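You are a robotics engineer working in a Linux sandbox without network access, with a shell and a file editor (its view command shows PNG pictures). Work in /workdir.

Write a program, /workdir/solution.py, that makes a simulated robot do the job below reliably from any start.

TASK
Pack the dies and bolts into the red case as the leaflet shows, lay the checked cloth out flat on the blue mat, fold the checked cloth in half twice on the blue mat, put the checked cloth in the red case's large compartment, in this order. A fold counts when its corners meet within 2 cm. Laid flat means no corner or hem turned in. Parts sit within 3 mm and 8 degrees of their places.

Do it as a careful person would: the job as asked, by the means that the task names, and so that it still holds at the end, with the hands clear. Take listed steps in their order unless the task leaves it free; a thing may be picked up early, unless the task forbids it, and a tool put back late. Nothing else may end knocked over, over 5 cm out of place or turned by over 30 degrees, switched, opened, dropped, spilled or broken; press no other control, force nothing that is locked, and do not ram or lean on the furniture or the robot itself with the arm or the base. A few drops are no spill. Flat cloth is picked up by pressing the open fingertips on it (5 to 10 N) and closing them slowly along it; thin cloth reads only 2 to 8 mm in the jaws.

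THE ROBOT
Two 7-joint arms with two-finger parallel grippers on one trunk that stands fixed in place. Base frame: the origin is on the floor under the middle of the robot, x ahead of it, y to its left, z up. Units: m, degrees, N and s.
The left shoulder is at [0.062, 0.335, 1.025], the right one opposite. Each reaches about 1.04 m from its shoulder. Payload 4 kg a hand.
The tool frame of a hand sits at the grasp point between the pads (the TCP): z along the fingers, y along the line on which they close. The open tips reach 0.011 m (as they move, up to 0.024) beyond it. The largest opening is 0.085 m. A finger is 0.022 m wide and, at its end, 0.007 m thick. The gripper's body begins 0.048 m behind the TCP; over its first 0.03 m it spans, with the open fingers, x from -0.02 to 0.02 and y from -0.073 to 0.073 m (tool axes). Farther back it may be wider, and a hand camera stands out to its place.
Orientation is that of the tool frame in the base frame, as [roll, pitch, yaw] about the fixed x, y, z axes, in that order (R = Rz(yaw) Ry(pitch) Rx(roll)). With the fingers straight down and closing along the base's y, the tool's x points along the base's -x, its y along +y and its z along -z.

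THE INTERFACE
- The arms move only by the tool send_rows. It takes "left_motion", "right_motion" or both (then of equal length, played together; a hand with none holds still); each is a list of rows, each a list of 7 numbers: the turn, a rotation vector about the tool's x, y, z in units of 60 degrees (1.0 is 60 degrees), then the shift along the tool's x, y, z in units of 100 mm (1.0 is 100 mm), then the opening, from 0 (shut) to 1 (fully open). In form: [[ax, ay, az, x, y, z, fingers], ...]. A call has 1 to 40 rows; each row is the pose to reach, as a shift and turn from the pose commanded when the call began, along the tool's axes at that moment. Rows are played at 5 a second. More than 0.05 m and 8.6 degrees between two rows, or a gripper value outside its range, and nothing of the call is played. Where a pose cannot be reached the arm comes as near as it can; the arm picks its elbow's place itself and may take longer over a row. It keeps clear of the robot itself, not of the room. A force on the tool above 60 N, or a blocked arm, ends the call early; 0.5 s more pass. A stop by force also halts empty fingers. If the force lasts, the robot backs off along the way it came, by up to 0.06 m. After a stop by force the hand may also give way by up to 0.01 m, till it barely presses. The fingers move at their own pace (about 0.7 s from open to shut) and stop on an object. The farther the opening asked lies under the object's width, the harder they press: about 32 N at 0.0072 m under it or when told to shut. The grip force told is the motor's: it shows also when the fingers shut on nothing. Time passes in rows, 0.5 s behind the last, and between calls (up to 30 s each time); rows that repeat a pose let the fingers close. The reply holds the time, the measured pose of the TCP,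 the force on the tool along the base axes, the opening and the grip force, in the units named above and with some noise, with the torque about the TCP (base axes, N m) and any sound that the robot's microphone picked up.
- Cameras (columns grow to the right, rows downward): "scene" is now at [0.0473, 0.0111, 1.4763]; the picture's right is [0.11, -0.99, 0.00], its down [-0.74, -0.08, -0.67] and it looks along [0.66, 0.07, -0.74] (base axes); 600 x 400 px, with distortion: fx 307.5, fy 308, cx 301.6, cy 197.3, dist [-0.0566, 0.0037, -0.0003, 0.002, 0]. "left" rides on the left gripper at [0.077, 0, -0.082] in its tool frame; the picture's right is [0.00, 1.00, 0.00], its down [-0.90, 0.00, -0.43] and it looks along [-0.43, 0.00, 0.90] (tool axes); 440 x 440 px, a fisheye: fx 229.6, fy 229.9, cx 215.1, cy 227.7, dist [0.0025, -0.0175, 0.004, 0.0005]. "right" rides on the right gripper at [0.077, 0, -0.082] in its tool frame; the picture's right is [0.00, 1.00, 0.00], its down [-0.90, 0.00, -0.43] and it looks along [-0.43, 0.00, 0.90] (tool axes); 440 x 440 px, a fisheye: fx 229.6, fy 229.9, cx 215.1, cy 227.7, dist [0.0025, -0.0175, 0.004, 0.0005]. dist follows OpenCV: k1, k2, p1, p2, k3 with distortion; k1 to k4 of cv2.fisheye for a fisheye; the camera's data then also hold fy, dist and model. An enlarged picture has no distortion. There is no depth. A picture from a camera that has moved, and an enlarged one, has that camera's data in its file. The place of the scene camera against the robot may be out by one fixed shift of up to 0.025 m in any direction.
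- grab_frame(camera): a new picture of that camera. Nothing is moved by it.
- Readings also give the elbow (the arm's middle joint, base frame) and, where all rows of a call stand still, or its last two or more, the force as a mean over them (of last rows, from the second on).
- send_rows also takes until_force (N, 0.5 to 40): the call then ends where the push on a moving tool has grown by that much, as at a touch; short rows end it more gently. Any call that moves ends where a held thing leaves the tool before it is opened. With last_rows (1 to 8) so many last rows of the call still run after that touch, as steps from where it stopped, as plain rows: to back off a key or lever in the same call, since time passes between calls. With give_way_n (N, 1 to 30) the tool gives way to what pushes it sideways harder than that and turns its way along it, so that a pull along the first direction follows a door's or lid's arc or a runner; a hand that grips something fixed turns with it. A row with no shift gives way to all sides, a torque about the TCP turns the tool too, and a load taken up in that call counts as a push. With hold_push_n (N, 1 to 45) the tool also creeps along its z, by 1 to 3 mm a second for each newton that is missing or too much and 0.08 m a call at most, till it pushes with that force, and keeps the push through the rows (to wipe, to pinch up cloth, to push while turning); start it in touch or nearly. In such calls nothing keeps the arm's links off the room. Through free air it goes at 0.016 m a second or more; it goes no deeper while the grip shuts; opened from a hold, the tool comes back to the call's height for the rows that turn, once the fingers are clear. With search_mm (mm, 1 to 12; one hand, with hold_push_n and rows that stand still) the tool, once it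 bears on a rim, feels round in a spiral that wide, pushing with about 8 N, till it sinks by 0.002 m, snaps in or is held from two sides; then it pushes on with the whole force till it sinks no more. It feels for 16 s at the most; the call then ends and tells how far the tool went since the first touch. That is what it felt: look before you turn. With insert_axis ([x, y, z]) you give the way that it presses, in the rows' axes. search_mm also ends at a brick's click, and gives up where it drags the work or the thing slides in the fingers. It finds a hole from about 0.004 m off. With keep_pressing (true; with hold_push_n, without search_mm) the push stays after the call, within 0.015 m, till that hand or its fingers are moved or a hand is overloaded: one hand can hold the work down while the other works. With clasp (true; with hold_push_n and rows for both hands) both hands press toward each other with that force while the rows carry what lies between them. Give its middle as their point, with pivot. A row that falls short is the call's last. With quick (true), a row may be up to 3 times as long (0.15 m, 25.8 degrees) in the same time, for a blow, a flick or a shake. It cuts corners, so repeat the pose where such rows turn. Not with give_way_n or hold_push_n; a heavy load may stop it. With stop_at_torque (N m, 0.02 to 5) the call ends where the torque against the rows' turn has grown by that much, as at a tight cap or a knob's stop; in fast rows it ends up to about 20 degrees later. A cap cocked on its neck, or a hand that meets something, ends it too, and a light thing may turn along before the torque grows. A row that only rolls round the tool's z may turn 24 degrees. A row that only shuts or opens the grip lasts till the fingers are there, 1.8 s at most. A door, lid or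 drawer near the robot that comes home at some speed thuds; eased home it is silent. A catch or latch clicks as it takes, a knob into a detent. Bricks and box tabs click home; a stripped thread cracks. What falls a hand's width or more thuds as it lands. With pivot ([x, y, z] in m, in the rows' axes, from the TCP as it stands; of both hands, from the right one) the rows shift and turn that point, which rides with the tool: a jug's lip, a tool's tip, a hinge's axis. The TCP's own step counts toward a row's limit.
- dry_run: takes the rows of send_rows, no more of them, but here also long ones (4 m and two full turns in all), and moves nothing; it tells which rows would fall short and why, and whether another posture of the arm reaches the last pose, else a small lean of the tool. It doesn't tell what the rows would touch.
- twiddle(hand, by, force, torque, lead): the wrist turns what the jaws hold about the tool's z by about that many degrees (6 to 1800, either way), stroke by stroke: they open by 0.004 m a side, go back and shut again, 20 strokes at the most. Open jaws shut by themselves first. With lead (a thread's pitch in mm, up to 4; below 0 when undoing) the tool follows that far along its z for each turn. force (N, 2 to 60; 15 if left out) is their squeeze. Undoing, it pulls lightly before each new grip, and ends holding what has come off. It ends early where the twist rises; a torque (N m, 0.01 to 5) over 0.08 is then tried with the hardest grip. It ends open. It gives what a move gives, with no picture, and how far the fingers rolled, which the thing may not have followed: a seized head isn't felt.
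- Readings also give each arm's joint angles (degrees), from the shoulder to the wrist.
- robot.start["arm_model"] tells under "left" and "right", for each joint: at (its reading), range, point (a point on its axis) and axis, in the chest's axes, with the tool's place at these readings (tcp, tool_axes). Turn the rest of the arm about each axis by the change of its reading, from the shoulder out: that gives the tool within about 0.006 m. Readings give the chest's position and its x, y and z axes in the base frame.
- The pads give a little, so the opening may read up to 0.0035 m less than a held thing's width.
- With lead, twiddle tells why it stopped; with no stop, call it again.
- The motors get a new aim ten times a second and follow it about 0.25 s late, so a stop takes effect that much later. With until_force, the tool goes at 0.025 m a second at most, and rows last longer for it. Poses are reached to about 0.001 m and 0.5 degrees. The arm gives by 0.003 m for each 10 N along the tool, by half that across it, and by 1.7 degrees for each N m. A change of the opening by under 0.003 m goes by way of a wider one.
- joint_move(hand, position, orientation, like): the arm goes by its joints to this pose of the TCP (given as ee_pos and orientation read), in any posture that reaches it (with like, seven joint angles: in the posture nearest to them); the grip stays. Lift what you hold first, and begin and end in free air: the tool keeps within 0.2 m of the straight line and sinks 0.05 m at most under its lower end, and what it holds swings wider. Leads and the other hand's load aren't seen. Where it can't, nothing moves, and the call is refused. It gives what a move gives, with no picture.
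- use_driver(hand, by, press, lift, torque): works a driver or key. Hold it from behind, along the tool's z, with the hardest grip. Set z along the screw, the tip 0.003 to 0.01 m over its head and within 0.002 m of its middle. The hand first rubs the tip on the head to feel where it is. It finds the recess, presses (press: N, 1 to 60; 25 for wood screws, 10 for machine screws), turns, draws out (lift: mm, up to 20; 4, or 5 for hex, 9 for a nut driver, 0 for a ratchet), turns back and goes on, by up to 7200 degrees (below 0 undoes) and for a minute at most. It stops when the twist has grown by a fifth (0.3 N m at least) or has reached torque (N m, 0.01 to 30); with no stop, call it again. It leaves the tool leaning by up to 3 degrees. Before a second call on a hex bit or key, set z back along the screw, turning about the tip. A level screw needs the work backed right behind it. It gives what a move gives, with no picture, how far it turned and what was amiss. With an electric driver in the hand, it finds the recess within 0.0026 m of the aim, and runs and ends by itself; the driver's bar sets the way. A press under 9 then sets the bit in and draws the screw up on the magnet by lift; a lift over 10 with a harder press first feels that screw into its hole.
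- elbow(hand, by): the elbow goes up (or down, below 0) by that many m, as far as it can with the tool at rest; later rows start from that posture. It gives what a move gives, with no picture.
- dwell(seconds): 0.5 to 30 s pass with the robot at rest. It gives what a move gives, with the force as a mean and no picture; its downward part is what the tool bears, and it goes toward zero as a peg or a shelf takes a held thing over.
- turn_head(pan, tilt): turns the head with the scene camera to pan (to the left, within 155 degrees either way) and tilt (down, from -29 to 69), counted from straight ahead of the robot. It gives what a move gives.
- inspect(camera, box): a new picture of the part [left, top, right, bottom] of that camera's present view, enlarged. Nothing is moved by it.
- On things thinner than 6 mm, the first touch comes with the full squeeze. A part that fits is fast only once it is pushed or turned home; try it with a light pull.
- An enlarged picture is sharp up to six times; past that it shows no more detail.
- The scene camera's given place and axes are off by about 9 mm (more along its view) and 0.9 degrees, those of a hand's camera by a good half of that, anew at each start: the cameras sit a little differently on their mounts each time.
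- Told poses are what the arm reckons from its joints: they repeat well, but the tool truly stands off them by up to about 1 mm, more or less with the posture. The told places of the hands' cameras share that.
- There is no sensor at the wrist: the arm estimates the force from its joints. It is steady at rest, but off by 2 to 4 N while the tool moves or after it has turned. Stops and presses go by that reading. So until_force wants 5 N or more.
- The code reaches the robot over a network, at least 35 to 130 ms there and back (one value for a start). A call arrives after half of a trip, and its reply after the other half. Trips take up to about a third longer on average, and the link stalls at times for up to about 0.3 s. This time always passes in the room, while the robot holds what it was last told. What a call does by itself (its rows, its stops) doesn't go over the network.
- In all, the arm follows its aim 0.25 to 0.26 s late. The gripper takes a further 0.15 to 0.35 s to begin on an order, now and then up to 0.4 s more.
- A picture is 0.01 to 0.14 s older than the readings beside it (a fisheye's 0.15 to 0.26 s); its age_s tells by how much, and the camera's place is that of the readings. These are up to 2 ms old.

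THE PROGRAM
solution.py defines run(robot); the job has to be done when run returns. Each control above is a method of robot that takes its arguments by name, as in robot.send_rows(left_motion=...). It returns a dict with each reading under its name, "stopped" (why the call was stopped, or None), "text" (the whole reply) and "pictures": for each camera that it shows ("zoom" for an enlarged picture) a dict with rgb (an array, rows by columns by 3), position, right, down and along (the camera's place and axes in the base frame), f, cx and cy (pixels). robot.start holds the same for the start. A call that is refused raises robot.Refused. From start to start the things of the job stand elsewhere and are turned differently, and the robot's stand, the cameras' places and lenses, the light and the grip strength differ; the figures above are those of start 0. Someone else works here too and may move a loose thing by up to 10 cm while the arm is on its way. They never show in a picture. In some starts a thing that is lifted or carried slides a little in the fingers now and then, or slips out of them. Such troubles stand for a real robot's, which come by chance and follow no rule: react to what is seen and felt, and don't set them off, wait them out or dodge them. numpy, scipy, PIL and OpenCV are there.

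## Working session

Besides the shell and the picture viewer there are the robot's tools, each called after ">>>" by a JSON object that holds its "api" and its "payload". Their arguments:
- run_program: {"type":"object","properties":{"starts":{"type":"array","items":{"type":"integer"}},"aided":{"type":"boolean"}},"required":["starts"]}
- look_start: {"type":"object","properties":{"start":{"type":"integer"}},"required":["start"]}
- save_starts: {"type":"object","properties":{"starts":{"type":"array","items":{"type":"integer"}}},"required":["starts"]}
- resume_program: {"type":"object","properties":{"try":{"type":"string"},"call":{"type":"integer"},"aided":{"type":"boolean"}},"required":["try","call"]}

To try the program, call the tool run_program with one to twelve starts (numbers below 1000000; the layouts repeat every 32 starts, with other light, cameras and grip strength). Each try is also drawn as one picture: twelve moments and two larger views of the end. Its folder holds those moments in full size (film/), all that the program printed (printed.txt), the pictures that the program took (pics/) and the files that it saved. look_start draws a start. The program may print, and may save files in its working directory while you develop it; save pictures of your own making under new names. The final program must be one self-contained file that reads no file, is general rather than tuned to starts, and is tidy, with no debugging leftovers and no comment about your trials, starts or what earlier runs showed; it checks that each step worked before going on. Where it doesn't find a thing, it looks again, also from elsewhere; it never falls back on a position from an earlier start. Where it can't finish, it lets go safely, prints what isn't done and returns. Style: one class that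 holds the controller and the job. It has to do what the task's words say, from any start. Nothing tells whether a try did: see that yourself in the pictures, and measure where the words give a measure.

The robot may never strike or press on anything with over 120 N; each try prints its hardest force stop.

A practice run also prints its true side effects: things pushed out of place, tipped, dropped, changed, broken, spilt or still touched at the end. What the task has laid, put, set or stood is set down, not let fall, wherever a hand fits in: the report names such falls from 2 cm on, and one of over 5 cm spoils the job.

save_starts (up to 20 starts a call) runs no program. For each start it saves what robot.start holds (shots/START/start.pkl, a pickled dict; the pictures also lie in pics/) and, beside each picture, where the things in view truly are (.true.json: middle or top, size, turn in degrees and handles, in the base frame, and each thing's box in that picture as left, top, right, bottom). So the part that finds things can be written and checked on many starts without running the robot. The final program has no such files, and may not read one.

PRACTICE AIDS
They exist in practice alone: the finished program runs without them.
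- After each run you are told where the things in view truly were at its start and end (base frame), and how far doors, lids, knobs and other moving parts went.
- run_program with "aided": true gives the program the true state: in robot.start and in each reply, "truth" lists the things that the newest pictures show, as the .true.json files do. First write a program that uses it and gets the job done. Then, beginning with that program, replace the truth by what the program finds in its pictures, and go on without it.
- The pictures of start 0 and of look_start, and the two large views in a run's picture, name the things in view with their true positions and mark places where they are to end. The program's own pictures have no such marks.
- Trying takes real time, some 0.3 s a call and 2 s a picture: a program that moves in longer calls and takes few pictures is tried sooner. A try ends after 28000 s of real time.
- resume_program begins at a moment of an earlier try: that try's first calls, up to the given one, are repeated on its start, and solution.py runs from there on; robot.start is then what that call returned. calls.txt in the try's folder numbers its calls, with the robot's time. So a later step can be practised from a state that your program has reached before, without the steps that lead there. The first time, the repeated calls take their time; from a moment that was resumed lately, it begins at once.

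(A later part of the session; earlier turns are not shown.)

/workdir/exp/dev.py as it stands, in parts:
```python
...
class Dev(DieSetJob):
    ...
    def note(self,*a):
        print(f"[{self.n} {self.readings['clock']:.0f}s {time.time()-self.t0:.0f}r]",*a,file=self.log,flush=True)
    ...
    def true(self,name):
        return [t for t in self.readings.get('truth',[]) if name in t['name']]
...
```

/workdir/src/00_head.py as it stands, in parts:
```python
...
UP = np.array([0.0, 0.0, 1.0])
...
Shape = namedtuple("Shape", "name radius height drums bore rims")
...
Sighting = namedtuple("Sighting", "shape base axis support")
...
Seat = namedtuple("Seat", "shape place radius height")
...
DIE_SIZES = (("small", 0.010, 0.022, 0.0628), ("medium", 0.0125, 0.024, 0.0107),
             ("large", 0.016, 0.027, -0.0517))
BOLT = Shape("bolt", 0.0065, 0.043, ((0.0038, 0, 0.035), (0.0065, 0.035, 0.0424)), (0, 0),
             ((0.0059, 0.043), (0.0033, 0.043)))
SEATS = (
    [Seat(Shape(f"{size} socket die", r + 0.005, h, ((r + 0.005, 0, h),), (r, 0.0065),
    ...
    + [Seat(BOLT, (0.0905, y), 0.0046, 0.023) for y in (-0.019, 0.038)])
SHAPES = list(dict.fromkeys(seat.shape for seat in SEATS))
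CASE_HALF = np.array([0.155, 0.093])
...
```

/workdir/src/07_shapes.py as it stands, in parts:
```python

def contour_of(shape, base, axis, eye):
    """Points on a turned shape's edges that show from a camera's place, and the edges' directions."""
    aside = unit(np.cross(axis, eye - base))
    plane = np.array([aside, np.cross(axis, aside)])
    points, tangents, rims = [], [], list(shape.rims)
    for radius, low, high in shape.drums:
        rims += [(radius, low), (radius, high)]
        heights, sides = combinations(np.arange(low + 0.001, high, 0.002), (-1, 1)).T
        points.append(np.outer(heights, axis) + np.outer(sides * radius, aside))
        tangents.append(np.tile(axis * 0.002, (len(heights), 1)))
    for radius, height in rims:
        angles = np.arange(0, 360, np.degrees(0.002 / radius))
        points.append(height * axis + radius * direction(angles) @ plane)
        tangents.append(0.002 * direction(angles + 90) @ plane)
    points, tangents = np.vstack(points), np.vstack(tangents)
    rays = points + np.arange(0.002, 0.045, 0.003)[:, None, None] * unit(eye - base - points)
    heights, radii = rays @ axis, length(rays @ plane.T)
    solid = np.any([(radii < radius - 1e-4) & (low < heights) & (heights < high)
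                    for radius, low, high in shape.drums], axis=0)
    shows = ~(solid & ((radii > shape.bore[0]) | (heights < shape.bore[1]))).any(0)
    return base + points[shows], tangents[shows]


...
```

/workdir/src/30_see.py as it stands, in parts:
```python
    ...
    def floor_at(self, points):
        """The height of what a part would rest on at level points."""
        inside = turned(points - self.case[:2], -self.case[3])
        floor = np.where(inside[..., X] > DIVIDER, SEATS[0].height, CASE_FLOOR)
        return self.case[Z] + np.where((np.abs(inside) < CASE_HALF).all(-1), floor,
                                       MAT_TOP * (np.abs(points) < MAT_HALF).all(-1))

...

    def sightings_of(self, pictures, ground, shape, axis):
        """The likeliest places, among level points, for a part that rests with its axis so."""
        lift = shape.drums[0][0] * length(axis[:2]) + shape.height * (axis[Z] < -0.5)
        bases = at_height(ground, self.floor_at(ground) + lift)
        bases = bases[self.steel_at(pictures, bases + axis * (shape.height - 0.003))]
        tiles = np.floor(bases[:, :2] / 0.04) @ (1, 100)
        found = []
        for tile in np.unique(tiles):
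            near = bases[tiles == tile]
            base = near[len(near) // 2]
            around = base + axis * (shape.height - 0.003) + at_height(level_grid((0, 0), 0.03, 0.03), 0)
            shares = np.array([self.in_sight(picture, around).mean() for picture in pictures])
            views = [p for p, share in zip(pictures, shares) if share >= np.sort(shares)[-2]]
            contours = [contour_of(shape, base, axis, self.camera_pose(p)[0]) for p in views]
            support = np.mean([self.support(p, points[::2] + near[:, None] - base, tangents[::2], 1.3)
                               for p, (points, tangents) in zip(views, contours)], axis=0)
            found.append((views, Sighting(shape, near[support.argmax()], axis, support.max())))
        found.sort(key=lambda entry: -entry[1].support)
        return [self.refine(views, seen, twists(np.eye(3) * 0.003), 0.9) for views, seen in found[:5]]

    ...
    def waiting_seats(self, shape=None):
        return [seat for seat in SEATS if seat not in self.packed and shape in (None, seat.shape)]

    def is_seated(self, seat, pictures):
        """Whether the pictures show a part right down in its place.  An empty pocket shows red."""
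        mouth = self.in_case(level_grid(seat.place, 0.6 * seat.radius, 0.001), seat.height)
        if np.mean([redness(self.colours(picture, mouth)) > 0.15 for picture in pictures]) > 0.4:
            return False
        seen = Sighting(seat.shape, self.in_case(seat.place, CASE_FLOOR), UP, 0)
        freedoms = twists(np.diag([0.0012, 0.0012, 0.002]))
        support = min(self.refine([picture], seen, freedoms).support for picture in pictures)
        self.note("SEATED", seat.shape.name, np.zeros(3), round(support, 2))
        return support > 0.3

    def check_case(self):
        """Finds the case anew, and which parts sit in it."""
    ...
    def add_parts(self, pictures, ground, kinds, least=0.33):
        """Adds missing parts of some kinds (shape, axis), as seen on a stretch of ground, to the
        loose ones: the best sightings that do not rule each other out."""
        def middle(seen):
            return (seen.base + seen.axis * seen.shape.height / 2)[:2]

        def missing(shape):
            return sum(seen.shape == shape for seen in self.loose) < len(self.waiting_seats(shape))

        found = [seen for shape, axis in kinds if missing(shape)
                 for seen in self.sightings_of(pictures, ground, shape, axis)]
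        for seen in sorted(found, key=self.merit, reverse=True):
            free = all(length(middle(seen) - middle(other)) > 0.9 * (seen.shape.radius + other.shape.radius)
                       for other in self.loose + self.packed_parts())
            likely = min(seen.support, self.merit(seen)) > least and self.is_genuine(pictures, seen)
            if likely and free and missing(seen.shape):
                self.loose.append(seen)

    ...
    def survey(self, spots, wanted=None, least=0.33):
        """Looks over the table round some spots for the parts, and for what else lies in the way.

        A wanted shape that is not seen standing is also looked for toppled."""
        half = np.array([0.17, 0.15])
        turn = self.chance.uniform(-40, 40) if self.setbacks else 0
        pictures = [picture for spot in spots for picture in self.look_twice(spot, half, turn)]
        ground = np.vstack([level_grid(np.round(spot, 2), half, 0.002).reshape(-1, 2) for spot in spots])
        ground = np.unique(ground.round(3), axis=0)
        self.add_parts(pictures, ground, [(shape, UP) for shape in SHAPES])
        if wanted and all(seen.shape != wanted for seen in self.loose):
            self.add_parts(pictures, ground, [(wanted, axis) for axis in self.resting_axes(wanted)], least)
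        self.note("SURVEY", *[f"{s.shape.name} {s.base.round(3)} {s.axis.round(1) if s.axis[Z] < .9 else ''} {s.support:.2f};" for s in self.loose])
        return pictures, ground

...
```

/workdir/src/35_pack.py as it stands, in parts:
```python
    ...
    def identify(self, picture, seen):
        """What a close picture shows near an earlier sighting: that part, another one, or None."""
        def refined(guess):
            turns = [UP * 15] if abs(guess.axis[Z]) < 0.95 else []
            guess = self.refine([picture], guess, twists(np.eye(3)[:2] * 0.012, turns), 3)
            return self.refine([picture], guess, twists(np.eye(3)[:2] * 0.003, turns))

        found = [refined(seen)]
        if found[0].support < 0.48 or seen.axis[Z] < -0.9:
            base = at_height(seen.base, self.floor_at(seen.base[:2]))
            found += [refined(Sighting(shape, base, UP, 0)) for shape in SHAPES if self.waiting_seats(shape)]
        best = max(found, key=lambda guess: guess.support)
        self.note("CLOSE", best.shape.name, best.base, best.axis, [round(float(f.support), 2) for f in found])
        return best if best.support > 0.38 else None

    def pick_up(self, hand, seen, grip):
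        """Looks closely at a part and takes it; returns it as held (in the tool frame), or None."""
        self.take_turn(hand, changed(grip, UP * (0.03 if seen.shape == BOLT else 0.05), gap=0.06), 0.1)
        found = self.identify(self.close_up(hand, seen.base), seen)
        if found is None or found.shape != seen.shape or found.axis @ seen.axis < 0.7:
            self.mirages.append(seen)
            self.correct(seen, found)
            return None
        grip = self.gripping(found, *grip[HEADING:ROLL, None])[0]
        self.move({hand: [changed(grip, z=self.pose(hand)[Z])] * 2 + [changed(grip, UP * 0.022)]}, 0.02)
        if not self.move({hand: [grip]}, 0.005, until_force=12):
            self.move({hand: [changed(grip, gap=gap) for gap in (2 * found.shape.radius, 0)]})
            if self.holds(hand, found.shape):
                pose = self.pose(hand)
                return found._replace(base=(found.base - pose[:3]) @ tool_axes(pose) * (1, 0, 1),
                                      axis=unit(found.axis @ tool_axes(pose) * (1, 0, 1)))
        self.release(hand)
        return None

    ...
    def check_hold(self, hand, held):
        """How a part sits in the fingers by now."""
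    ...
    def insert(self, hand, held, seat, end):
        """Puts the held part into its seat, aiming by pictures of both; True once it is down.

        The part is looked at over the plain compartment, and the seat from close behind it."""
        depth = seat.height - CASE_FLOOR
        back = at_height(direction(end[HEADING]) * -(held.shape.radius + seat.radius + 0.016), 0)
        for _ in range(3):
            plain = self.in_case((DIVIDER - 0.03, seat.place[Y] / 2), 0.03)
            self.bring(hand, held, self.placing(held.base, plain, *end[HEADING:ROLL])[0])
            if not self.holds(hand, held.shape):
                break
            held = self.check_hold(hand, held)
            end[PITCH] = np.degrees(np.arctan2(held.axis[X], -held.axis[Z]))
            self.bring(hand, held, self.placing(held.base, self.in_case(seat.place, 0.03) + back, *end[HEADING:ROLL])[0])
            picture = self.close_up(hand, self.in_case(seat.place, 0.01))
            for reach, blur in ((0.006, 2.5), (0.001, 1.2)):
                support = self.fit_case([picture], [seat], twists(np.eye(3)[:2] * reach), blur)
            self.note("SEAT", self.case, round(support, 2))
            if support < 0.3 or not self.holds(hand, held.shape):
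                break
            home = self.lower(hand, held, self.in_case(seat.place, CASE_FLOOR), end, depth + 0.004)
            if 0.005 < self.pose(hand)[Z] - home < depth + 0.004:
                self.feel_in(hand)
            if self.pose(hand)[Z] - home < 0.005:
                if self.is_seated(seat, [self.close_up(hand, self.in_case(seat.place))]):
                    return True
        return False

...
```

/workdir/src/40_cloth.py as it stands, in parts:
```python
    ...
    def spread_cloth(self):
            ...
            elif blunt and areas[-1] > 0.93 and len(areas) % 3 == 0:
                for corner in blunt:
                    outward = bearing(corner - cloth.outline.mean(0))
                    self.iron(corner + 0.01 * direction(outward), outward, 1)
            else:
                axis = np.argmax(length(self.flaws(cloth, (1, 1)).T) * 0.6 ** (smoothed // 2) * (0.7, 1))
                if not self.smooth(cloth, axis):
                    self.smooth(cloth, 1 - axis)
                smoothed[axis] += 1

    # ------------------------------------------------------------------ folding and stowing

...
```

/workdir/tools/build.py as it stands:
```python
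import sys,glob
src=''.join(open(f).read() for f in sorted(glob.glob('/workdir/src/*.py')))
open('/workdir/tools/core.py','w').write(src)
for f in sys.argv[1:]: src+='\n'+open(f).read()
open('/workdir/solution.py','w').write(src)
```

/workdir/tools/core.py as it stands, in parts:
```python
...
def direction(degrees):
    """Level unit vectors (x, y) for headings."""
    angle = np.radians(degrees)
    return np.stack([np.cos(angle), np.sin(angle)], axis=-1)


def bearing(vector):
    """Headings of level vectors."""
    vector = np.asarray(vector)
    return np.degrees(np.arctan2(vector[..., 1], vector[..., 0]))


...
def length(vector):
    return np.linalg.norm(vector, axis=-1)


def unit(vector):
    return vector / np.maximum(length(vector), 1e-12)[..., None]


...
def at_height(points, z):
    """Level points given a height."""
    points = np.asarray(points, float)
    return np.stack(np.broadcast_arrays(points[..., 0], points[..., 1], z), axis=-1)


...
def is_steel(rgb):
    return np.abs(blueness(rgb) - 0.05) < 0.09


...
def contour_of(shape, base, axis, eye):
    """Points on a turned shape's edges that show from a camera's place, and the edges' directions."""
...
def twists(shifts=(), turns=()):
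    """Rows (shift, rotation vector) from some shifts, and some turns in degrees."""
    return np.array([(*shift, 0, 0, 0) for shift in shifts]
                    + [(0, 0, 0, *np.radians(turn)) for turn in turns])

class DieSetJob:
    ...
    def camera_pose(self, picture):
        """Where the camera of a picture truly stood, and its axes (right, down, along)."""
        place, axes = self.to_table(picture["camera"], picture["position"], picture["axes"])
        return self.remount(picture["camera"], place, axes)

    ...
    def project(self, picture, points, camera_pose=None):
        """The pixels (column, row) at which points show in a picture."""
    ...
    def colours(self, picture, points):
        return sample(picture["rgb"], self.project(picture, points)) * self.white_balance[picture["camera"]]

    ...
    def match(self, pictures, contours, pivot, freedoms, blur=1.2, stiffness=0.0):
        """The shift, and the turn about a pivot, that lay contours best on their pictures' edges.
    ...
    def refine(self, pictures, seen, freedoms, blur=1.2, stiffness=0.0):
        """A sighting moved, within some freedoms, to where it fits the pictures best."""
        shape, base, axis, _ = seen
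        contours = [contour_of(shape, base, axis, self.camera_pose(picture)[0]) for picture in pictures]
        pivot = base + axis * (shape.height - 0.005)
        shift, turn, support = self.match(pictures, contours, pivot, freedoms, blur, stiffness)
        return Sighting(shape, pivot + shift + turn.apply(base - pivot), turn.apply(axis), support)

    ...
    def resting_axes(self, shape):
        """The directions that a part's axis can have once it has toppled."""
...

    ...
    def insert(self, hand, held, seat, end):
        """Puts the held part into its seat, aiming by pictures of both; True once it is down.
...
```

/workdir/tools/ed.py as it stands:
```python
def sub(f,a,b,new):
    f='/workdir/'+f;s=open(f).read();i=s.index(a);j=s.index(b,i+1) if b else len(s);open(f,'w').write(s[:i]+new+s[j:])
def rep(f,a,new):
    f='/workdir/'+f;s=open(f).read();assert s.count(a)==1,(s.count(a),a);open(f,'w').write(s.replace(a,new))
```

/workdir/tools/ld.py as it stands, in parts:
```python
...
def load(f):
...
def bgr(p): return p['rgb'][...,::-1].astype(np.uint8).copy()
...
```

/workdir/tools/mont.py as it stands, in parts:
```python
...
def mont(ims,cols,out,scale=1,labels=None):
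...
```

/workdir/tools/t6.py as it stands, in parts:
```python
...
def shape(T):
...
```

```bash
cd /workdir && python3 - <<'E'
import sys; sys.path.insert(0,'tools')
from ed import *
rep('src/40_cloth.py',"""                smoothed[axis] += 1
""","""                smoothed[axis] += 1
        raise RuntimeError("the cloth does not come to lie flat")
""")
E
python3 tools/build.py; cd tools; cat > t27.py <<'E'
from ld import *
import time
ims=[];lab=[]
def draw(s,p,seen,col):
    im=p.setdefault('im',bgr(p))
    for q in s.project(p,contour_of(seen.shape,seen.base,seen.axis,s.camera_pose(p)[0])[0]): cv2.circle(im,(int(q[0]*8),int(q[1]*8)),5,col,-1,cv2.LINE_AA,3)
for st,ns,name in ((94,(146,),'small spigot'),(94,(158,),'small spigot'),(94,(142,144),'small spigot'),(67,(176,),'large spigot'),(67,(220,),'large spigot'),(67,(178,180),'large spigot')):
    L=[load(f'/workdir/runs/031_start{st}/p{n:03d}.pkl') for n in ns]; s=L[-1][0]; P=[l[1] for l in L]
    t=s.true(name)[0]; c=s.tt(t['centre']); shape=[x for x in SHAPES if name in x.name][0]
    t0=time.time(); F=[]
    for ax in s.resting_axes(shape)+[UP]:
        g=Sighting(shape,c-ax*shape.height/2,ax,0); turns=[UP*10] if abs(ax[2])<.9 else []
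        g=s.refine(P,g,twists(np.eye(3)*.003,turns),1.2 if len(P)==1 else .9); F.append(g)
    b=max(F,key=lambda g:g.support)
    print(st,ns,c,t.get('yaw'),round(bearing(b.axis)),b.base,' '.join('%d'%(100*g.support) for g in F),round(time.time()-t0,1), [bool(is_steel(s.colours(p,b.base+b.axis*(shape.height-.003)))) for p in P])
    for p in P:
        draw(s,p,b,(0,255,0)); q=s.project(p,c); r=length(s.project(p,c+np.array([0,.03,0]))-q)
        M=np.array([[120/r,0,120-q[0]*120/r],[0,120/r,120-q[1]*120/r]]); ims.append(cv2.warpAffine(p['im'],M,(240,240))); lab.append(f'{st}')
mont(ims,4,'/workdir/view/a.png',1,lab)
E
python3 t27.py; sed -n '/^\[150 /,/^\[174 /p' ../runs/031_start67/log.txt | cut -c1-150 | grep -v SEATED | head -24
```

```text
94 (146,) [0.0471 0.2048 0.0114] -15.0 -83 [0.0462 0.2166 0.0105] 32 26 25 26 16 15 18 20 19 12 11 15 22 30 27 19 13 10 18 35 35 21 11 15 22 22 1.9 [True]
94 (158,) [0.0464 0.2071 0.0115] -15.0 -83 [0.0456 0.2178 0.0129] 33 25 26 25 15 13 14 17 14 10 10 15 22 25 24 20 15 11 14 35 42 16 11 16 22 23 2.0 [True]
94 (142, 144) [0.0471 0.2048 0.0114] -15.0 0 [0.0441 0.2053 0.0194] 52 38 38 36 28 22 25 28 25 22 18 26 38 43 43 37 22 18 27 37 39 33 22 30 35 40 2.9 [True, True]
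67 (176,) [-0.1001 -0.0132  0.0194] -93.0 37 [-0.1103 -0.022   0.0183] 27 5 14 42 42 17 10 14 23 22 20 15 5 4 10 16 14 11 10 12 20 21 19 13 7 21 2.1 [True]
67 (220,) [-0.1001 -0.0132  0.0194] -93.0 37 [-0.1132 -0.0231  0.0211] 22 20 29 56 56 29 17 11 13 12 18 19 26 24 39 33 34 28 17 13 16 23 19 17 19 16 1.7 [False]
67 (178, 180) [-0.1001 -0.0132  0.0194] -93.0 36 [-0.1112 -0.0227  0.018 ] 35 16 28 38 38 26 17 16 19 23 21 15 9 10 21 28 27 22 13 14 20 25 23 17 12 32 3.6 [True, True]
[150 295s 407r]   send_rows {'right_motion': 4} r[-0.039  -0.1192  0.0571 64.7098 24.3    -0.1     0.052 ] F[0.2, 2.0, 1.5] w0.0519 g0.0 e[-0.19 -0.13
[151 297s 409r]   send_rows {'right_motion': 5, 'until_force': 12} r[-0.0389 -0.1204  0.0343 64.4098 23.7     0.      0.052 ] F[-0.5, -1.1, -0.3] w0.0
[152 298s 410r]   send_rows {'right_motion': 2} r[-0.0387 -0.1185  0.0356 64.6098 24.2    -0.2     0.    ] F[-0.2, -0.3, 1.2] w0.0317 g37.3 e[-0.17 -0
[153 300s 412r]   send_rows {'right_motion': 3} r[-0.039  -0.1184  0.0672 64.6098 24.2    -0.1     0.    ] F[0.5, -1.0, -2.0] w0.0317 g37.4 e[-0.2  -0
[156 312s 425r]   joint_move {} r[-0.0389 -0.1183  0.0671 64.5098 24.2    -0.2     0.    ] F[-1.3, -0.8, -1.1] w0.0308 g33.8 e[-0.2  -0.29  0.64] j[-5
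[157 314s 428r]   joint_move {} r[-0.0386 -0.1188  0.067  64.7098 24.1    -0.2     0.    ] F[0.4, -0.5, -1.8] w0.0308 g33.9 e[-0.19 -0.33  0.63] j[-64
[158 318s 433r]   joint_move {} r[-0.0392 -0.1187  0.0665 64.5098 24.2     0.3     0.    ] F[-1.0, 0.7, -1.1] w0.0308 g34.0 e[-0.19 -0.39  0.61] j[-74
[159 322s 438r]   send_rows {'right_motion': 19} r[ -0.009   -0.3317   0.0694 -42.5902  24.7      0.1      0.    ] F[-0.8, -0.7, -1.0] w0.0308 g34.3 e
[160 322s 439r]   inspect {'camera': 'right', 'box': [99, 187, 312, 390]}
[160 322s 440r] HOLD [ 0.0037  0.0001 -0.0024] [-0.  16.6 -0. ] 0.16
[161 324s 441r]   send_rows {'right_motion': 1} r[ -0.0093  -0.3323   0.0632 -42.6902  24.3      0.2      0.    ] F[-1.3, -1.9, -0.7] w0.0308 g33.9 e[
[162 325s 443r]   send_rows {'right_motion': 4} r[  0.0216  -0.3261   0.0638 -42.3902   7.3     -0.2      0.    ] F[-0.8, -1.6, 0.6] w0.0308 g33.9 e[-
[163 325s 444r]   inspect {'camera': 'right', 'box': [112, 90, 305, 282]}
[163 325s 444r] SEAT [-0.0111 -0.3081  0.     -0.2641] 0.04
[164 326s 445r]   send_rows {'right_motion': 1} r[  0.0214  -0.3262   0.0667 -42.4902   7.4     -0.2      0.    ] F[-1.0, -1.3, -1.3] w0.0308 g34.6 e[
[165 330s 449r]   send_rows {'right_motion': 14} r[-0.0854 -0.0026  0.0664 36.9098  7.3     0.1     0.    ] F[-0.2, -0.9, -1.0] w0.0308 g33.8 e[-0.25 
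[166 331s 451r]   send_rows {'right_motion': 3} r[-0.0853 -0.0026  0.0466 36.8098  7.3     0.1     0.    ] F[0.4, -1.0, 0.9] w0.0308 g34.0 e[-0.23 -0.
[167 334s 456r]   send_rows {'right_motion': 14, 'until_force': 6} r[-0.0859 -0.0022  0.0296 37.3098  7.3     0.1     0.    ] F[-0.7, 0.5, 4.3] w0.030
[167 334s 456r] LOWER [-0.0001  0.0004 -0.0048]
[168 337s 458r]   send_rows {'right_motion': 6} r[-0.0862 -0.0029  0.0727 37.4098  7.3     0.1     0.0368] F[1.4, 0.3, -1.5] w0.0363 g0.1 e[-0.25 -0.1
[169 340s 461r]   send_rows {'left_motion': 12, 'right_motion': 12} l[-0.5612  0.2784  0.2001 -0.0024 -0.3    -0.1     0.085 ] F[-1.2, 0.2, 1.6] w0.08
[170 340s 462r]   grab_frame {'camera': 'right'}
[171 342s 464r]   send_rows {'left_motion': 7, 'right_motion': 7} l[-0.5612  0.2776  0.2002 -0.0024  0.2     0.1     0.085 ] F[-1.0, 0.4, 1.7] w0.0851
[172 342s 465r]   inspect {'camera': 'right', 'box': [131, 81, 295, 243]}
```

View /workdir/view/a.png

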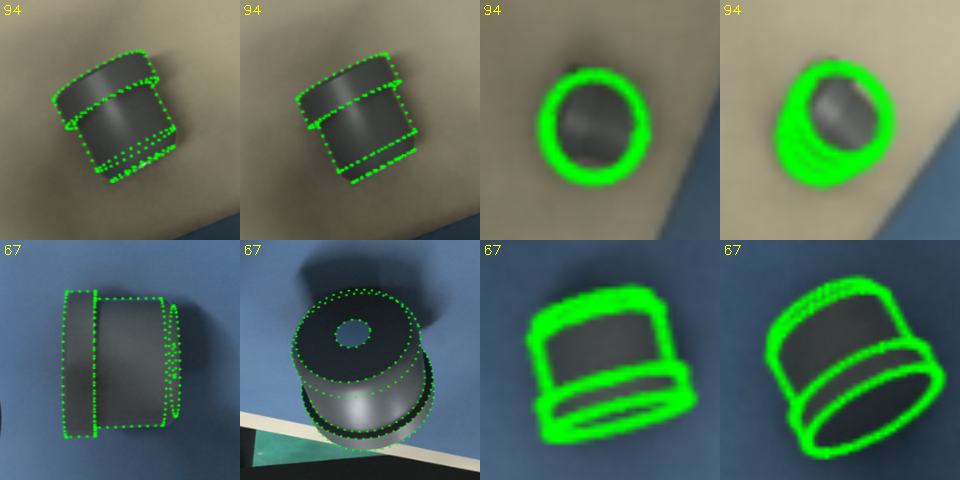

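```bash
cd /workdir && python3 - <<'E'
import sys; sys.path.insert(0,'tools')
from ed import *
rep('src/07_shapes.py',"""    for radius, height in rims:
        angles = np.arange(0, 360, np.degrees(0.002 / radius))
        points.append(height * axis + radius * direction(angles) @ plane)
        tangents.append(0.002 * direction(angles + 90) @ plane)
""","""    for radius, height in rims:
        angles = np.arange(0, 360, np.degrees(0.002 / radius))
        # Seen from the side, a rim between the two ends hardly shows.
        weight = 1 if height in (0, shape.height) else np.clip(2.5 * abs(axis @ unit(eye - base)) - 0.3, 0.1, 1)
        points.append(height * axis + radius * direction(angles) @ plane)
        tangents.append(0.002 * weight * direction(angles + 90) @ plane)
""")
sub('src/00_head.py','SEATS = (','SHAPES = ','''DIE_HOLE = 0.00425
SEATS = (
    [Seat(Shape(f"{size} socket die", r + 0.005, h, ((r + 0.005, 0, h),), (r, 0.0065),
                ((r, h - 0.0005), (DIE_HOLE, 0.0065), (DIE_HOLE, 0))), (0.1195, y), r + 0.006, 0.014)
     for size, r, h, y in DIE_SIZES]
    + [Seat(Shape(f"{size} spigot die", r + 0.002, h, ((r + 0.002, 0, 0.007), (r, 0.007, h - 0.0034)),
                  (0, 0), ((r - 0.002, h), (DIE_HOLE, h), (DIE_HOLE, 0))), (0.0604, y), r + 0.003, 0.014)
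       for size, r, h, y in DIE_SIZES]
    + [Seat(BOLT, (0.0905, y), 0.0046, 0.023) for y in (-0.019, 0.038)])
''')
sub('src/30_see.py','    def sightings_of','        bases = bases[self','''    def resting_bases(self, shape, axis, points):
        """Where the lower end is of a part that rests, with its axis so, over level points."""
        lift = shape.drums[0][0] * length(axis[:2]) + shape.height * (axis[Z] < -0.5)
        return at_height(points - axis[:2] * shape.height / 2, self.floor_at(points) + lift)

    def sightings_of(self, pictures, ground, shape, axis):
        """The likeliest places, among level points, for a part that rests with its axis so."""
        bases = self.resting_bases(shape, axis, ground)
''')
rep('src/30_see.py',"""        ground = np.unique(ground.round(3), axis=0)
""","""        ground = np.unique(ground[ground[:, X] > self.front_edge + 0.004].round(3), axis=0)
""")
sub('src/30_see.py','        def middle(seen):','        def missing','')
rep('src/30_see.py','length(middle(seen) - middle(other))','length(spot_of(seen) - spot_of(other))')
rep('src/07_shapes.py','def contour_of(','''def spot_of(seen):
    """The level point under the middle of a sighted part."""
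    return (seen.base + seen.axis * seen.shape.height / 2)[:2]


def contour_of(''')
sub('src/35_pack.py','        found = [refined(seen)]','    def pick_up','''        found = [refined(seen)]
        if found[0].support < 0.46 or seen.axis[Z] < 0.7:
            kinds = [(shape, UP) for shape in SHAPES if self.waiting_seats(shape)]
            kinds += [(seen.shape, axis) for axis in self.resting_axes(seen.shape)]
            found += [refined(Sighting(shape, self.resting_bases(shape, axis, spot_of(seen)), axis, 0))
                      for shape, axis in kinds]
        best = max(found, key=lambda guess: guess.support)
        self.note("CLOSE", best.shape.name, best.base, best.axis, [round(float(f.support), 2) for f in (found[0], best)])
        return best if best.support > 0.38 else None

''')
rep('src/35_pack.py','found.axis @ seen.axis < 0.7:','found.axis @ seen.axis < 0.93:')
E
python3 tools/build.py; cd tools; python3 t27.py | cut -c1-170; cd ../runs; for d in 031_*; do grep -h "SEATED bolt" $d/log.txt | awk '{printf "%s:%s ", substr($1,2),$NF}'; echo; done
```

```text
94 (146,) [0.0471 0.2048 0.0114] -15.0 -82 [0.0462 0.2166 0.0101] 29 23 24 26 15 14 16 18 17 13 13 19 28 39 39 28 15 14 26 51 56 31 15 16 20 22 1.5 [True]
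94 (158,) [0.0464 0.2071 0.0115] -15.0 -82 [0.0453 0.218  0.0107] 28 24 26 26 15 13 13 15 13 11 12 21 29 33 35 26 18 18 28 57 58 29 13 15 19 23 1.5 [True]
94 (142, 144) [0.0471 0.2048 0.0114] -15.0 -83 [0.0451 0.2156 0.0117] 42 36 37 35 28 24 38 44 41 35 20 29 41 48 48 42 24 34 44 49 50 40 25 27 34 40 3.4 [True, True]
67 (176,) [-0.1001 -0.0132  0.0194] -93.0 37 [-0.1102 -0.0221  0.018 ] 21 9 18 46 46 21 12 18 26 33 32 25 12 7 16 21 23 15 9 13 22 25 22 18 9 21 2.4 [True]
67 (220,) [-0.1001 -0.0132  0.0194] -93.0 37 [-0.1132 -0.0231  0.0211] 20 20 29 56 56 29 17 12 22 20 19 19 24 22 34 29 29 25 16 12 25 41 24 17 19 16 2.2 [False]
67 (178, 180) [-0.1001 -0.0132  0.0194] -93.0 36 [-0.1114 -0.0227  0.018 ] 29 18 30 40 40 26 19 18 27 35 32 24 13 17 31 38 38 32 18 17 30 36 35 27 14 32 5.8 [True, True]
22:0.02 22:0.04 178:0.34 203:0.37 210:0.44 210:0.44 
22:0.02 22:0.07 80:0.06 80:0.09 145:0.09 145:0.04 219:0.42 234:0.38 241:0.36 241:0.39 
21:-0.02 21:0.0 48:-0.01 48:-0.02 143:0.02 143:0.05 174:0.05 174:0.04 236:0.05 236:0.05 
21:-0.01 21:0.03 75:-0.0 75:0.06 198:0.31 223:0.35 230:0.45 230:0.45 
21:0.02 21:0.02 151:0.32 166:0.34 173:0.42 173:0.47 304:0.41 304:0.54 
22:-0.0 22:0.04 158:0.37 183:0.36 190:0.45 190:0.44 289:0.46 289:0.44 
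22:0.03 22:0.03 210:0.25 219:0.31 244:0.29 253:0.3 262:0.3 269:0.46 269:0.43 355:0.47 355:0.46 
22:0.01 22:0.03 159:0.28 168:0.43 213:0.38 220:0.25 220:0.42 396:0.22 396:0.42 
22:0.02 22:0.02 193:0.28 202:0.28 211:0.27 222:0.06 222:0.05 236:0.27 245:0.29 254:0.27 265:0.08 265:0.03 279:0.32 326:0.28 335:0.28 344:0.28 355:0.49 355:0.03 369:0.32 376:0.5 376:0.44 458:0.49 458:0.43 
21:-0.01 21:0.04 131:0.05 131:0.06 189:0.33 214:0.3 223:0.34 230:0.45 230:0.39 
21:0.02 21:0.03 243:0.35 268:0.36 275:0.42 275:0.45 501:0.38 501:0.45 
22:0.01 22:0.06 210:0.06 210:0.07 370:0.03 370:0.06 
```

```bash
cd /workdir && python3 - <<'E'
import sys; sys.path.insert(0,'tools')
from ed import *
rep('src/30_see.py',"        return support > 0.3\n\n    def check_case","        return support > (0.17 if seat.shape == BOLT else 0.28)\n\n    def check_case")
rep('src/35_pack.py',"""            held = self.check_hold(hand, held)
""","""            held = self.check_hold(hand, held)
            if held.support < 0.22:
                break
""")
E
python3 tools/build.py; cd tools; cat > t28.py <<'E'
from ld import *
import time
for st,n,name,base,ax in ((94,146,'small spigot',(.043,.205,.019),-UP),(94,158,'small spigot',(.041,.209,.02),-UP),(94,152,'small spigot',(-.015,.264,.019),-UP),(67,176,'large spigot',(-.093,-.008,.002),UP),(67,182,'large spigot',(-.105,-.015,.029),-UP),(67,188,'large spigot',(-.209,-.135,.015),unit(np.array([1,0,-.1])))):
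    s,p=load(f'/workdir/runs/031_start{st}/p{n:03d}.pkl'); shape=[x for x in SHAPES if name in x.name][0]; t=time.time()
    s.identify(p,Sighting(shape,np.array(base),ax,0)); print(round(time.time()-t,1))
for st,ns,name,spot in ((94,(142,144),'small spigot',(.045,.22)),(67,(178,180),'large spigot',(-.093,-.008)),(67,(184,186),'large spigot',(-.1,-.01))):
    L=[load(f'/workdir/runs/031_start{st}/p{n:03d}.pkl') for n in ns]; s=L[-1][0]; P=[l[1] for l in L]; shape=[x for x in SHAPES if name in x.name][0]
    s.look_twice=lambda *a:P; t=time.time(); s.survey([np.array(spot)],shape); print(round(time.time()-t,1))
E
python3 t28.py | cut -c1-300; cd ../runs; grep -h " HOLD " 03[01]_*/log.txt | awk '{print $NF}' | sort -n | head -12 | tr '\n' ' '; grep -h "SEATED.*die" 031_*/log.txt | awk '{print $NF}' | sort -n | head -12 | tr '\n' ' '; sed -n '/^\[127 /,/^\[131 /p' 031_start65/log.txt | cut -c1-420;  sed -n '/^\[36 /,/^\[39 /p' 031_start84/log.txt | cut -c1-420
```

```text
CLOSE small spigot die [0.0461 0.2161 0.0119] [ 0.1363 -0.9793 -0.1498] [0.29, 0.53]
3.4
CLOSE small spigot die [0.0451 0.2178 0.0119] [ 0.1345 -0.9795 -0.1498] [0.29, 0.58]
2.6
CLOSE small spigot die [-0.0132  0.2629  0.    ] [0. 0. 1.] [0.22, 0.3]
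2.7
CLOSE large spigot die [-0.1103 -0.0217  0.0199] [ 0.7911  0.5992 -0.1225] [0.22, 0.43]
3.1
CLOSE large spigot die [-0.1101 -0.0223  0.0199] [ 0.7963  0.5924 -0.1225] [0.23, 0.4]
2.7
CLOSE large spigot die [-0.2002 -0.1104  0.0179] [-0.4504 -0.8844 -0.1225] [0.06, 0.2]
2.7
0.16 0.22 0.25 0.27 0.36 0.37 0.37 0.37 0.38 0.38 0.38 0.38 0.34 0.38 0.43 0.46 0.47 0.48 0.48 0.48 0.48 0.49 0.49 0.49 [36 81s 143r]   inspect {'camera': 'left', 'box': [149, 212, 275, 334]}
[36 81s 144r] CLOSE small socket die [-0.182   0.2788  0.    ] [0. 0. 1.] [0.65]
[37 84s 146r]   send_rows {'left_motion': 4} l[ -0.1784   0.2638   0.0695 -31.7753  24.6      2.1      0.046 ] F[-5.4, 6.5, 2.2] w0.0464 g0.0 e[-0.42  0.37  0.63] j[-24, 34, -20, 124, -48, 4, 88] stopped in row 4 (left hand): the arm was blocked (upper arm on something outside); the commanded pose is now the measured one {'the left upper arm leant on something, up to 72 N': '', 'hardest press of base, trunk or arm so
[38 86s 147r]   send_rows {'left_motion': 8, 'until_force': 12} l[ -0.1743   0.2478   0.0692 -33.5753  25.2      3.4      0.046 ] F[-0.4, -0.1, 2.3] w0.0464 g0.1 e[-0.42  0.37  0.63] j[-22, 35, -23, 125, -48, 0, 87] stopped in row 4 (left hand): the arm was blocked (upper arm on something outside); the commanded pose is now the measured one {'the left upper arm leant on something, up to 72 N': '', 'hardest press of b
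[39 89s 149r]   send_rows {'left_motion': 6} l[ -0.1743   0.2482   0.1137 -33.6753  25.3      3.5      0.0524] F[-1.6, 0.1, 1.0] w0.0525 g0.0 e[-0.46  0.32  0.66] j[-13, 26, -10, 123, -46, 12, 81]  {'hardest press of base, trunk or arm so far': '71 N', 'stops so far': 2}Traceback (most recent call last):
  File "/workdir/tools/t28.py", line 8, in <module>
    s.look_twice=lambda *a:P; t=time.time(); s.survey([np.array(spot)],shape); print(round(time.time()-t,1))
                                             ~~~~~~~~^^^^^^^^^^^^^^^^^^^^^^^^
  File "/workdir/tools/core.py", line 1022, in survey
    ground = np.unique(ground[ground[:, X] > self.front_edge + 0.004].round(3), axis=0)
                                             ^^^^^^^^^^^^^^^
AttributeError: 'DieSetJob' object has no attribute 'front_edge'
```

```bash
cd /workdir/runs; sed -n '/^\[33 /,/^\[36 /p' 031_start84/log.txt | cut -c1-260 | grep -v SURVEY; grep -h -E "leant|blocked" 03*/log.txt 02[5-9]*/log.txt | wc -l;  grep -E "leant|blocked" 03*/log.txt 02[5-9]*/log.txt | sed -E 's/ +send_rows.*e(\[[^]]*\]) j(\[[^]]*\]) stopped/ \1 \2/' | cut -c1-200; grep -E "^\[129 " 031_start65/log.txt | cut -c1-400
```

```text
[33 69s 89r]   send_rows {'right_motion': 6, 'left_motion': 6} l[-0.0668  0.2705  0.1964 -0.8753 28.4     0.2     0.085 ] F[-6.0, 9.2, 2.7] w0.0851 g0.0 e[-0.46  0.2   0.66] j[23, 27, 33, 105, -37, 27, 34] r[-0.3074 -0.5099  0.2002 -0.0031  0.2     0.      0.0
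[34 69s 90r]   inspect {'camera': 'left', 'box': [107, 68, 322, 290]}
[34 69s 132r] MOVE small socket die 53.0 left [ -0.1843   0.2794   0.0336 -29.6948  24.       0.       0.046 ] [ -0.0946  -0.047    0.0356 -30.9742  24.       0.       0.035 ] [-0.093 -0.048  0.002] False
[35 81s 142r]   send_rows {'right_motion': 8, 'left_motion': 8} l[ -0.1849   0.2786   0.0831 -29.4753  24.       0.       0.06  ] F[-5.3, 8.0, 3.2] w0.0605 g0.0 e[-0.44  0.36  0.65] j[-22, 31, -14, 124, -47, 11, 86] r[-0.3075 -0.5089  0.2004 -0.0031  0.2     0
[36 81s 143r]   inspect {'camera': 'left', 'box': [149, 212, 275, 334]}
24
031_start64/log.txt:[211 420s 577r]   joint_move {} l[-0.3109  0.2791  0.1995 -0.0041 -0.      0.4     0.085 ] F[0.1, 2.6, 1.4] w0.0851 g0.1 e[-0.56  0.23  0.7 ] j[35, 12, 43, 118, -10, 54, 13]  {'the
031_start64/log.txt:[426 1030s 2663r] [-0.35 -0.28  0.57] [22, 48, -40, 50, 52, 69, -50] in row 6 (left hand): the arm was blocked (hand on the other arm); the commanded pose is now the measured one {
031_start64/log.txt:[426 1030s 2663r] TROUBLE an arm is held up (stopped in row 6 (left hand): the arm was blocked (hand on the other arm); the commanded pose is now the measured one)
031_start65/log.txt:[106 194s 280r]   send_rows {'left_motion': 4} l[  0.0565   0.3728   0.0541 126.6326  29.8      0.       0.058 ] F[2.2, 0.4, 0.7] w0.058 g0.1 e[-0.1   0.38  0.47] j[102, -64, 130, 
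031_start65/log.txt:[107 196s 282r]   send_rows {'left_motion': 5, 'until_force': 12} l[  0.0559   0.3731   0.0324 126.6326  30.2      0.       0.058 ] F[-1.2, -0.5, -0.9] w0.0576 g0.0 e[-0.09  0.38  
031_start65/log.txt:[108 197s 285r]   send_rows {'left_motion': 2} l[  0.0558   0.3709   0.0317 126.2326  30.      -0.1      0.    ] F[-0.7, 1.6, 4.5] w0.0416 g43.2 e[-0.09  0.38  0.46] j[102, -66, 13
031_start65/log.txt:[109 199s 289r]   send_rows {'left_motion': 3} l[  0.0548   0.3735   0.0641 126.2326  29.9      0.1      0.    ] F[-0.8, 0.1, -0.9] w0.0416 g43.0 e[-0.1   0.38  0.48] j[101, -63, 1
031_start65/log.txt:[115 205s 302r]   send_rows {'left_motion': 26} l[ -0.0134  -0.3302   0.0662 -30.3674  30.      -0.3      0.    ] F[-4.7, 1.7, -0.9] w0.0416 g41.6 e[-0.06  0.03  0.45] j[156, -68, 
031_start65/log.txt:[129 222s 334r] [-0.81 -0.34  0.69] [15, 13, -10, 114, 3, 54, 18] in row 11 (left hand): the arm was blocked (upper arm on something outside); the commanded pose is now the measure
031_start65/log.txt:[129 222s 334r] TROUBLE an arm is held up (stopped in row 11 (left hand): the arm was blocked (upper arm on something outside); the commanded pose is now the measured one)
031_start65/log.txt:[131 233s 344r]   joint_move {} l[  0.0244  -0.0083   0.1011 -49.5674  24.1      0.6      0.06  ] F[-0.2, -0.1, 0.8] w0.0604 g0.0 e[-0.25 -0.13  0.5 ] j[18, 58, 82, 120, -89, 74, 1
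031_start65/log.txt:[312 660s 1437r] [-0.58 -0.18  0.55] [66, 51, 19, 54, -33, 36, -98] in row 13 (left hand): the arm was blocked (hand on the other arm); the commanded pose is now the measured one {
031_start65/log.txt:[312 660s 1437r] TROUBLE an arm is held up (stopped in row 13 (left hand): the arm was blocked (hand on the other arm); the commanded pose is now the measured one)
031_start84/log.txt:[37 84s 146r] [-0.42  0.37  0.63] [-24, 34, -20, 124, -48, 4, 88] in row 4 (left hand): the arm was blocked (upper arm on something outside); the commanded pose is now the measured
031_start84/log.txt:[38 86s 147r] [-0.42  0.37  0.63] [-22, 35, -23, 125, -48, 0, 87] in row 4 (left hand): the arm was blocked (upper arm on something outside); the commanded pose is now the measured
032_start100/log.txt:[18 54s 73r] [-0.27  0.38  0.47] [-15, 64, -3, 145, 12, -94, 10] in row 9 (left hand): the arm was blocked (upper arm on something outside); the commanded pose is now the measured
032_start100/log.txt:[20 56s 77r] [-0.56 -0.44  0.7 ] [-34, 12, -14, 114, 4, 54, 18] in row 1 (left hand): the arm was blocked (upper arm on something outside); the commanded pose is now the measured 
032_start100/log.txt:RuntimeError: an arm is held up (stopped in row 1 (left hand): the arm was blocked (upper arm on something outside); the commanded pose is now the measured one)
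032_start105/log.txt:[18 53s 66r] [-0.56 -0.45  0.7 ] [-34, 13, -15, 114, 4, 54, 16] in row 1 (left hand): the arm was blocked; the commanded pose is now the measured one {'the left upper arm leant on
032_start105/log.txt:RuntimeError: an arm is held up (stopped in row 1 (left hand): the arm was blocked; the commanded pose is now the measured one)
032_start120/log.txt:[272 833s 2571r] [-0.39 -0.39  0.62] [23, 39, -43, 66, 42, 64, -64] in row 30 (left hand): the arm was blocked (arm near the other arm); the commanded pose is now the measured one
032_start120/log.txt:[272 833s 2571r] TROUBLE an arm is held up (stopped in row 30 (left hand): the arm was blocked (arm near the other arm); the commanded pose is now the measured one)
025_start11/log.txt:[10 254s 91r]   send_rows {'left_motion': 23, 'right_motion': 23} l[   0.0209    0.2081    0.1696 -183.2244  -15.8       9.8       0.    ] F[-3.1, -6.2, 3.0] w0.002 g22.8 r[-0.2141
025_start11/log.txt:[11 257s 102r]   send_rows {'left_motion': 10, 'right_motion': 10} l[   0.0243    0.0231    0.031  -182.0244  -11.8       0.        0.    ] F[-8.0, -2.9, 3.8] w0.002 g22.8 r[-0.209
[129 222s 334r]   send_rows {'right_motion': 13, 'left_motion': 13} l[  0.0241  -0.0085   0.1008 -49.6674  24.4      0.8      0.06  ] F[-1.1, 0.4, 0.0] w0.0604 g0.1 e[-0.12  0.37  0.51] j[101, -59, 102, 121, 84, 45, -39] r[-0.5672 -0.4091  0.2    -0.1127  0.2     0.1     0.085 ] F[0.0, -2.8, 1.2] w0.0851 g0.1 e[-0.81 -0.34  0.69] j[15, 13, -10, 114, 3, 54, 18] stopped in row 11 (left hand): the ar
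[129 222s 334r] TROUBLE an arm is held up (stopped in row 11 (left hand): the arm was blocked (upper arm on something outside); the commanded pose is now the measured one)
```

```bash
cd /workdir/runs; cat > ../tools/jl.py <<'E'
# jl.py RUN from to : compact joint log
import sys,re
d=sys.argv[1].replace('_','_start'); a,b=map(int,sys.argv[2:4])
for l in open(f'/workdir/runs/{d}/log.txt'):
    m=re.match(r'\[(\d+) (\d+)s \d+r\] +(\S+)(.*)',l)
    if not m or not a<=int(m[1])<=b: continue
    if m[3] in('send_rows','joint_move'):
        H=re.findall(r' ([lr])\[([^]]*)\] F\[[^]]*\] w(\S+) g\S+ e\[([^]]*)\] j\[([^]]*)\]',l)
        tail=l[l.rindex(' j[')+3:]; tail=tail[tail.index(']')+1:].strip(); tail=re.sub(r"'hardest.*|; the commanded pose is now the measured one",'',tail)
        print(m[1],m[2]+'s',m[3][0],*[h+' %d %d %d|%d %d %d'%tuple([round(float(x)*k) for x,k in zip(p.split(),(1e3,1e3,1e3,1,1,1))])+' w%.1f'%(float(w)*1e3)+' ey'+e.split()[1]+' j'+j.replace(', ',',') for h,p,w,e,j in H],tail[:110] if len(tail)>3 else '')
    elif m[3] not in('inspect','grab_frame','SURVEY','SEATED'): print(m[1],m[3],m[4][:int(sys.argv[4]) if len(sys.argv)>4 else 60])
E
python3 ../tools/jl.py 031_65 98 107; echo; python3 ../tools/jl.py 031_64 209 211; echo;  python3 ../tools/jl.py 031_64 423 426 200; echo;  python3 ../tools/jl.py 031_65 309 312 200; echo; python3 ../tools/jl.py 032_120 269 272 200
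```

```text
99 185s s l 113 -294 84|-12 24 0 w39.5 ey0.04 j154,-72,111,69,89,72,-76 
99 TRUE  [([0.115, -0.295, 0.016], 0)]
99 MOVE  large socket die 19.0 left [  0.056    0.3722   0.0316 126.
104 192s s l 57 372 82|126 30 0 w59.7 ey0.37 j102,-62,129,79,64,90,-155 r -568 -410 200|0 0 0 w85.1 ey-0.34 j15,13,-10,114,3,54,18 
105 CLOSE  large socket die [0.0539 0.3755 0.    ] [0. 0. 1.] [0.72]
106 194s s l 56 373 54|127 30 0 w58.0 ey0.38 j102,-64,130,80,65,88,-157 {'the left upper arm leant on something, up to 6 N': ''}
107 196s s l 56 373 32|127 30 0 w57.6 ey0.38 j102,-66,131,80,66,86,-158 {'the left upper arm leant on something, up to 18 N': ''}

209 399s s l -311 279 200|0 0 0 w85.1 ey0.1 j61,28,86,119,149,-63,-140 r -68 -302 180|-10 33 7 w85.1 ey-0.43 j-8,29,-27,108,59,20,-71 
210 CASE  [-0.0036 -0.3053 -0.0015  0.0315] 0.4831490038176467
210 TRUE  [([0.084, -0.326, 0.025], 0), ([0.085, -0.27, 0.025], 0)]
211 420s j l -311 279 200|0 0 0 w85.1 ey0.23 j35,12,43,118,-10,54,13 {'the left upper arm leant on something, up to 14 N': ''}

423 1024s s l -126 -44 31|7 36 0 w2.5 ey-0.05 j68,54,35,103,16,8,-74 r -102 -96 32|7 -12 0 w5.9 ey-0.31 j12,72,-46,48,38,83,-37 
424 1026s s l -126 -44 38|7 36 0 w1.7 ey-0.04 j68,54,35,102,16,9,-73 r -105 -95 36|7 -12 0 w2.5 ey-0.31 j12,72,-46,48,38,84,-38 
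424 CARRY  [[7, 0, -36], [4, 24, -36]] [[7, 36, 0], [4, 36, 12]]
425 1029s s l -61 14 254|0 4 -26 w1.7 ey0.29 j-2,42,-30,65,-4,64,-17 r -8 -33 267|5 22 0 w0.0 ey-0.29 j20,52,-43,47,48,74,-47 stopped in row 12 (right hand): the held thing left the tool {'stopped in row 12 (right hand)': 'the held thin
426 1030s s l -71 27 282|-3 -5 -30 w1.7 ey0.3 j-3,47,-31,52,-8,82,-15 r 5 -17 305|5 31 0 w0.0 ey-0.28 j22,48,-40,50,52,69,-50 stopped in row 6 (left hand): the arm was blocked (hand on the other arm) {'stops so far': 1, 'stopped in row 
426 TROUBLE  an arm is held up (stopped in row 6 (left hand): the arm was blocked (hand on the other arm); the commanded pose is now the measured one)

309 646s s l -108 -62 39|2 -18 0 w2.1 ey0.04 j-16,44,-1,101,-11,51,-24 r -121 -108 35|2 36 0 w2.1 ey-0.17 j65,61,7,69,11,16,-26 {'stops so far': 1}
309 CARRY  [[2, -12, 0], [-23, -12, 0], [-48, -12, 0], [-73, 12, 0], [-98, 0, -12]] [[2, 60, 0], [-23, 60, 12], [-48, 36, 36], [-73, -24, 48], [-98, -24, 36]]
310 654s s l -12 -104 304|-73 5 -1 w2.1 ey0.12 j-22,25,-14,76,2,76,37 r -76 -65 321|-74 -20 47 w0.4 ey-0.24 j55,47,4,52,-38,38,-71 stopped in row 35 (right hand): the held thing left the tool {'stops so far': 1, 'stopped in row 35 (right han
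311 656s s l -18 -132 299|-97 -2 -9 w2.1 ey0.07 j-17,37,-17,58,6,95,54 r -66 -82 326|-95 -22 37 w0.0 ey-0.19 j62,52,20,38,-30,52,-102 {'stops so far': 1}
311 SPAN  0.0675801328316106 [0.0021, 0.0]
311 CARRY  [[-98, 0, 0], [-98, 0, 0], [-98, 0, 0], [-98, 0, 0], [-98, 0, 0]] [[-98, -24, 36], [-98, -24, 36], [-98, -24, 36], [-98, -24, 36], [-83, -12, 48]]
312 660s s l -24 -129 219|-94 3 -2 w2.1 ey0.09 j-18,32,-15,81,4,68,53 r -79 -72 238|-96 -22 37 w0.0 ey-0.18 j66,51,19,54,-33,36,-98 stopped in row 13 (left hand): the arm was blocked (hand on the other arm) {'stops so far': 2, 'stopped in row
312 TROUBLE  an arm is held up (stopped in row 13 (left hand): the arm was blocked (hand on the other arm); the commanded pose is now the measured one)

269 821s s l -136 96 31|-92 12 0 w30.0 ey0.32 j-24,55,-43,94,33,44,64 r -2 68 31|73 42 0 w29.7 ey-0.39 j15,86,-69,45,55,38,25 {'stops so far': '1, the hardest at 62 N'}
270 824s s l -121 93 29|-92 12 0 w1.6 ey0.31 j-22,57,-43,90,32,46,64 r -8 79 28|73 43 -1 w1.9 ey-0.39 j16,86,-67,47,56,35,22 {'stops so far': '1, the hardest at 62 N'}
271 826s s l -122 94 38|-92 12 0 w1.6 ey0.31 j-23,56,-43,90,32,47,64 r -13 80 31|73 42 0 w1.9 ey-0.38 j16,85,-67,47,55,36,22 {'stops so far': '1, the hardest at 62 N'}
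271 HANG  pinch [[-160, -108, 11], [-129, -73, 18], [43, 83, 14], [-142, 102, 12]] 0.034 [0.0016, 0.0019]
271 CARRY  [[268, 12, 12], [244, 0, 12], [221, -24, 12], [198, -24, 12], [160, -24, 12]] [[418, 36, 0], [409, 36, 0], [386, 24, 12], [363, 24, 12], [340, 24, 0]]
272 833s s l -162 56 309|-126 -24 12 w1.6 ey0.21 j-12,21,-53,96,45,66,73 r -130 -57 308|0 24 11 w1.9 ey-0.39 j23,39,-43,66,42,64,-64 stopped in row 30 (left hand): the arm was blocked (arm near the other arm) {'stops so far': '2, the hardest a
272 TROUBLE  an arm is held up (stopped in row 30 (left hand): the arm was blocked (arm near the other arm); the commanded pose is now the measured one)
```

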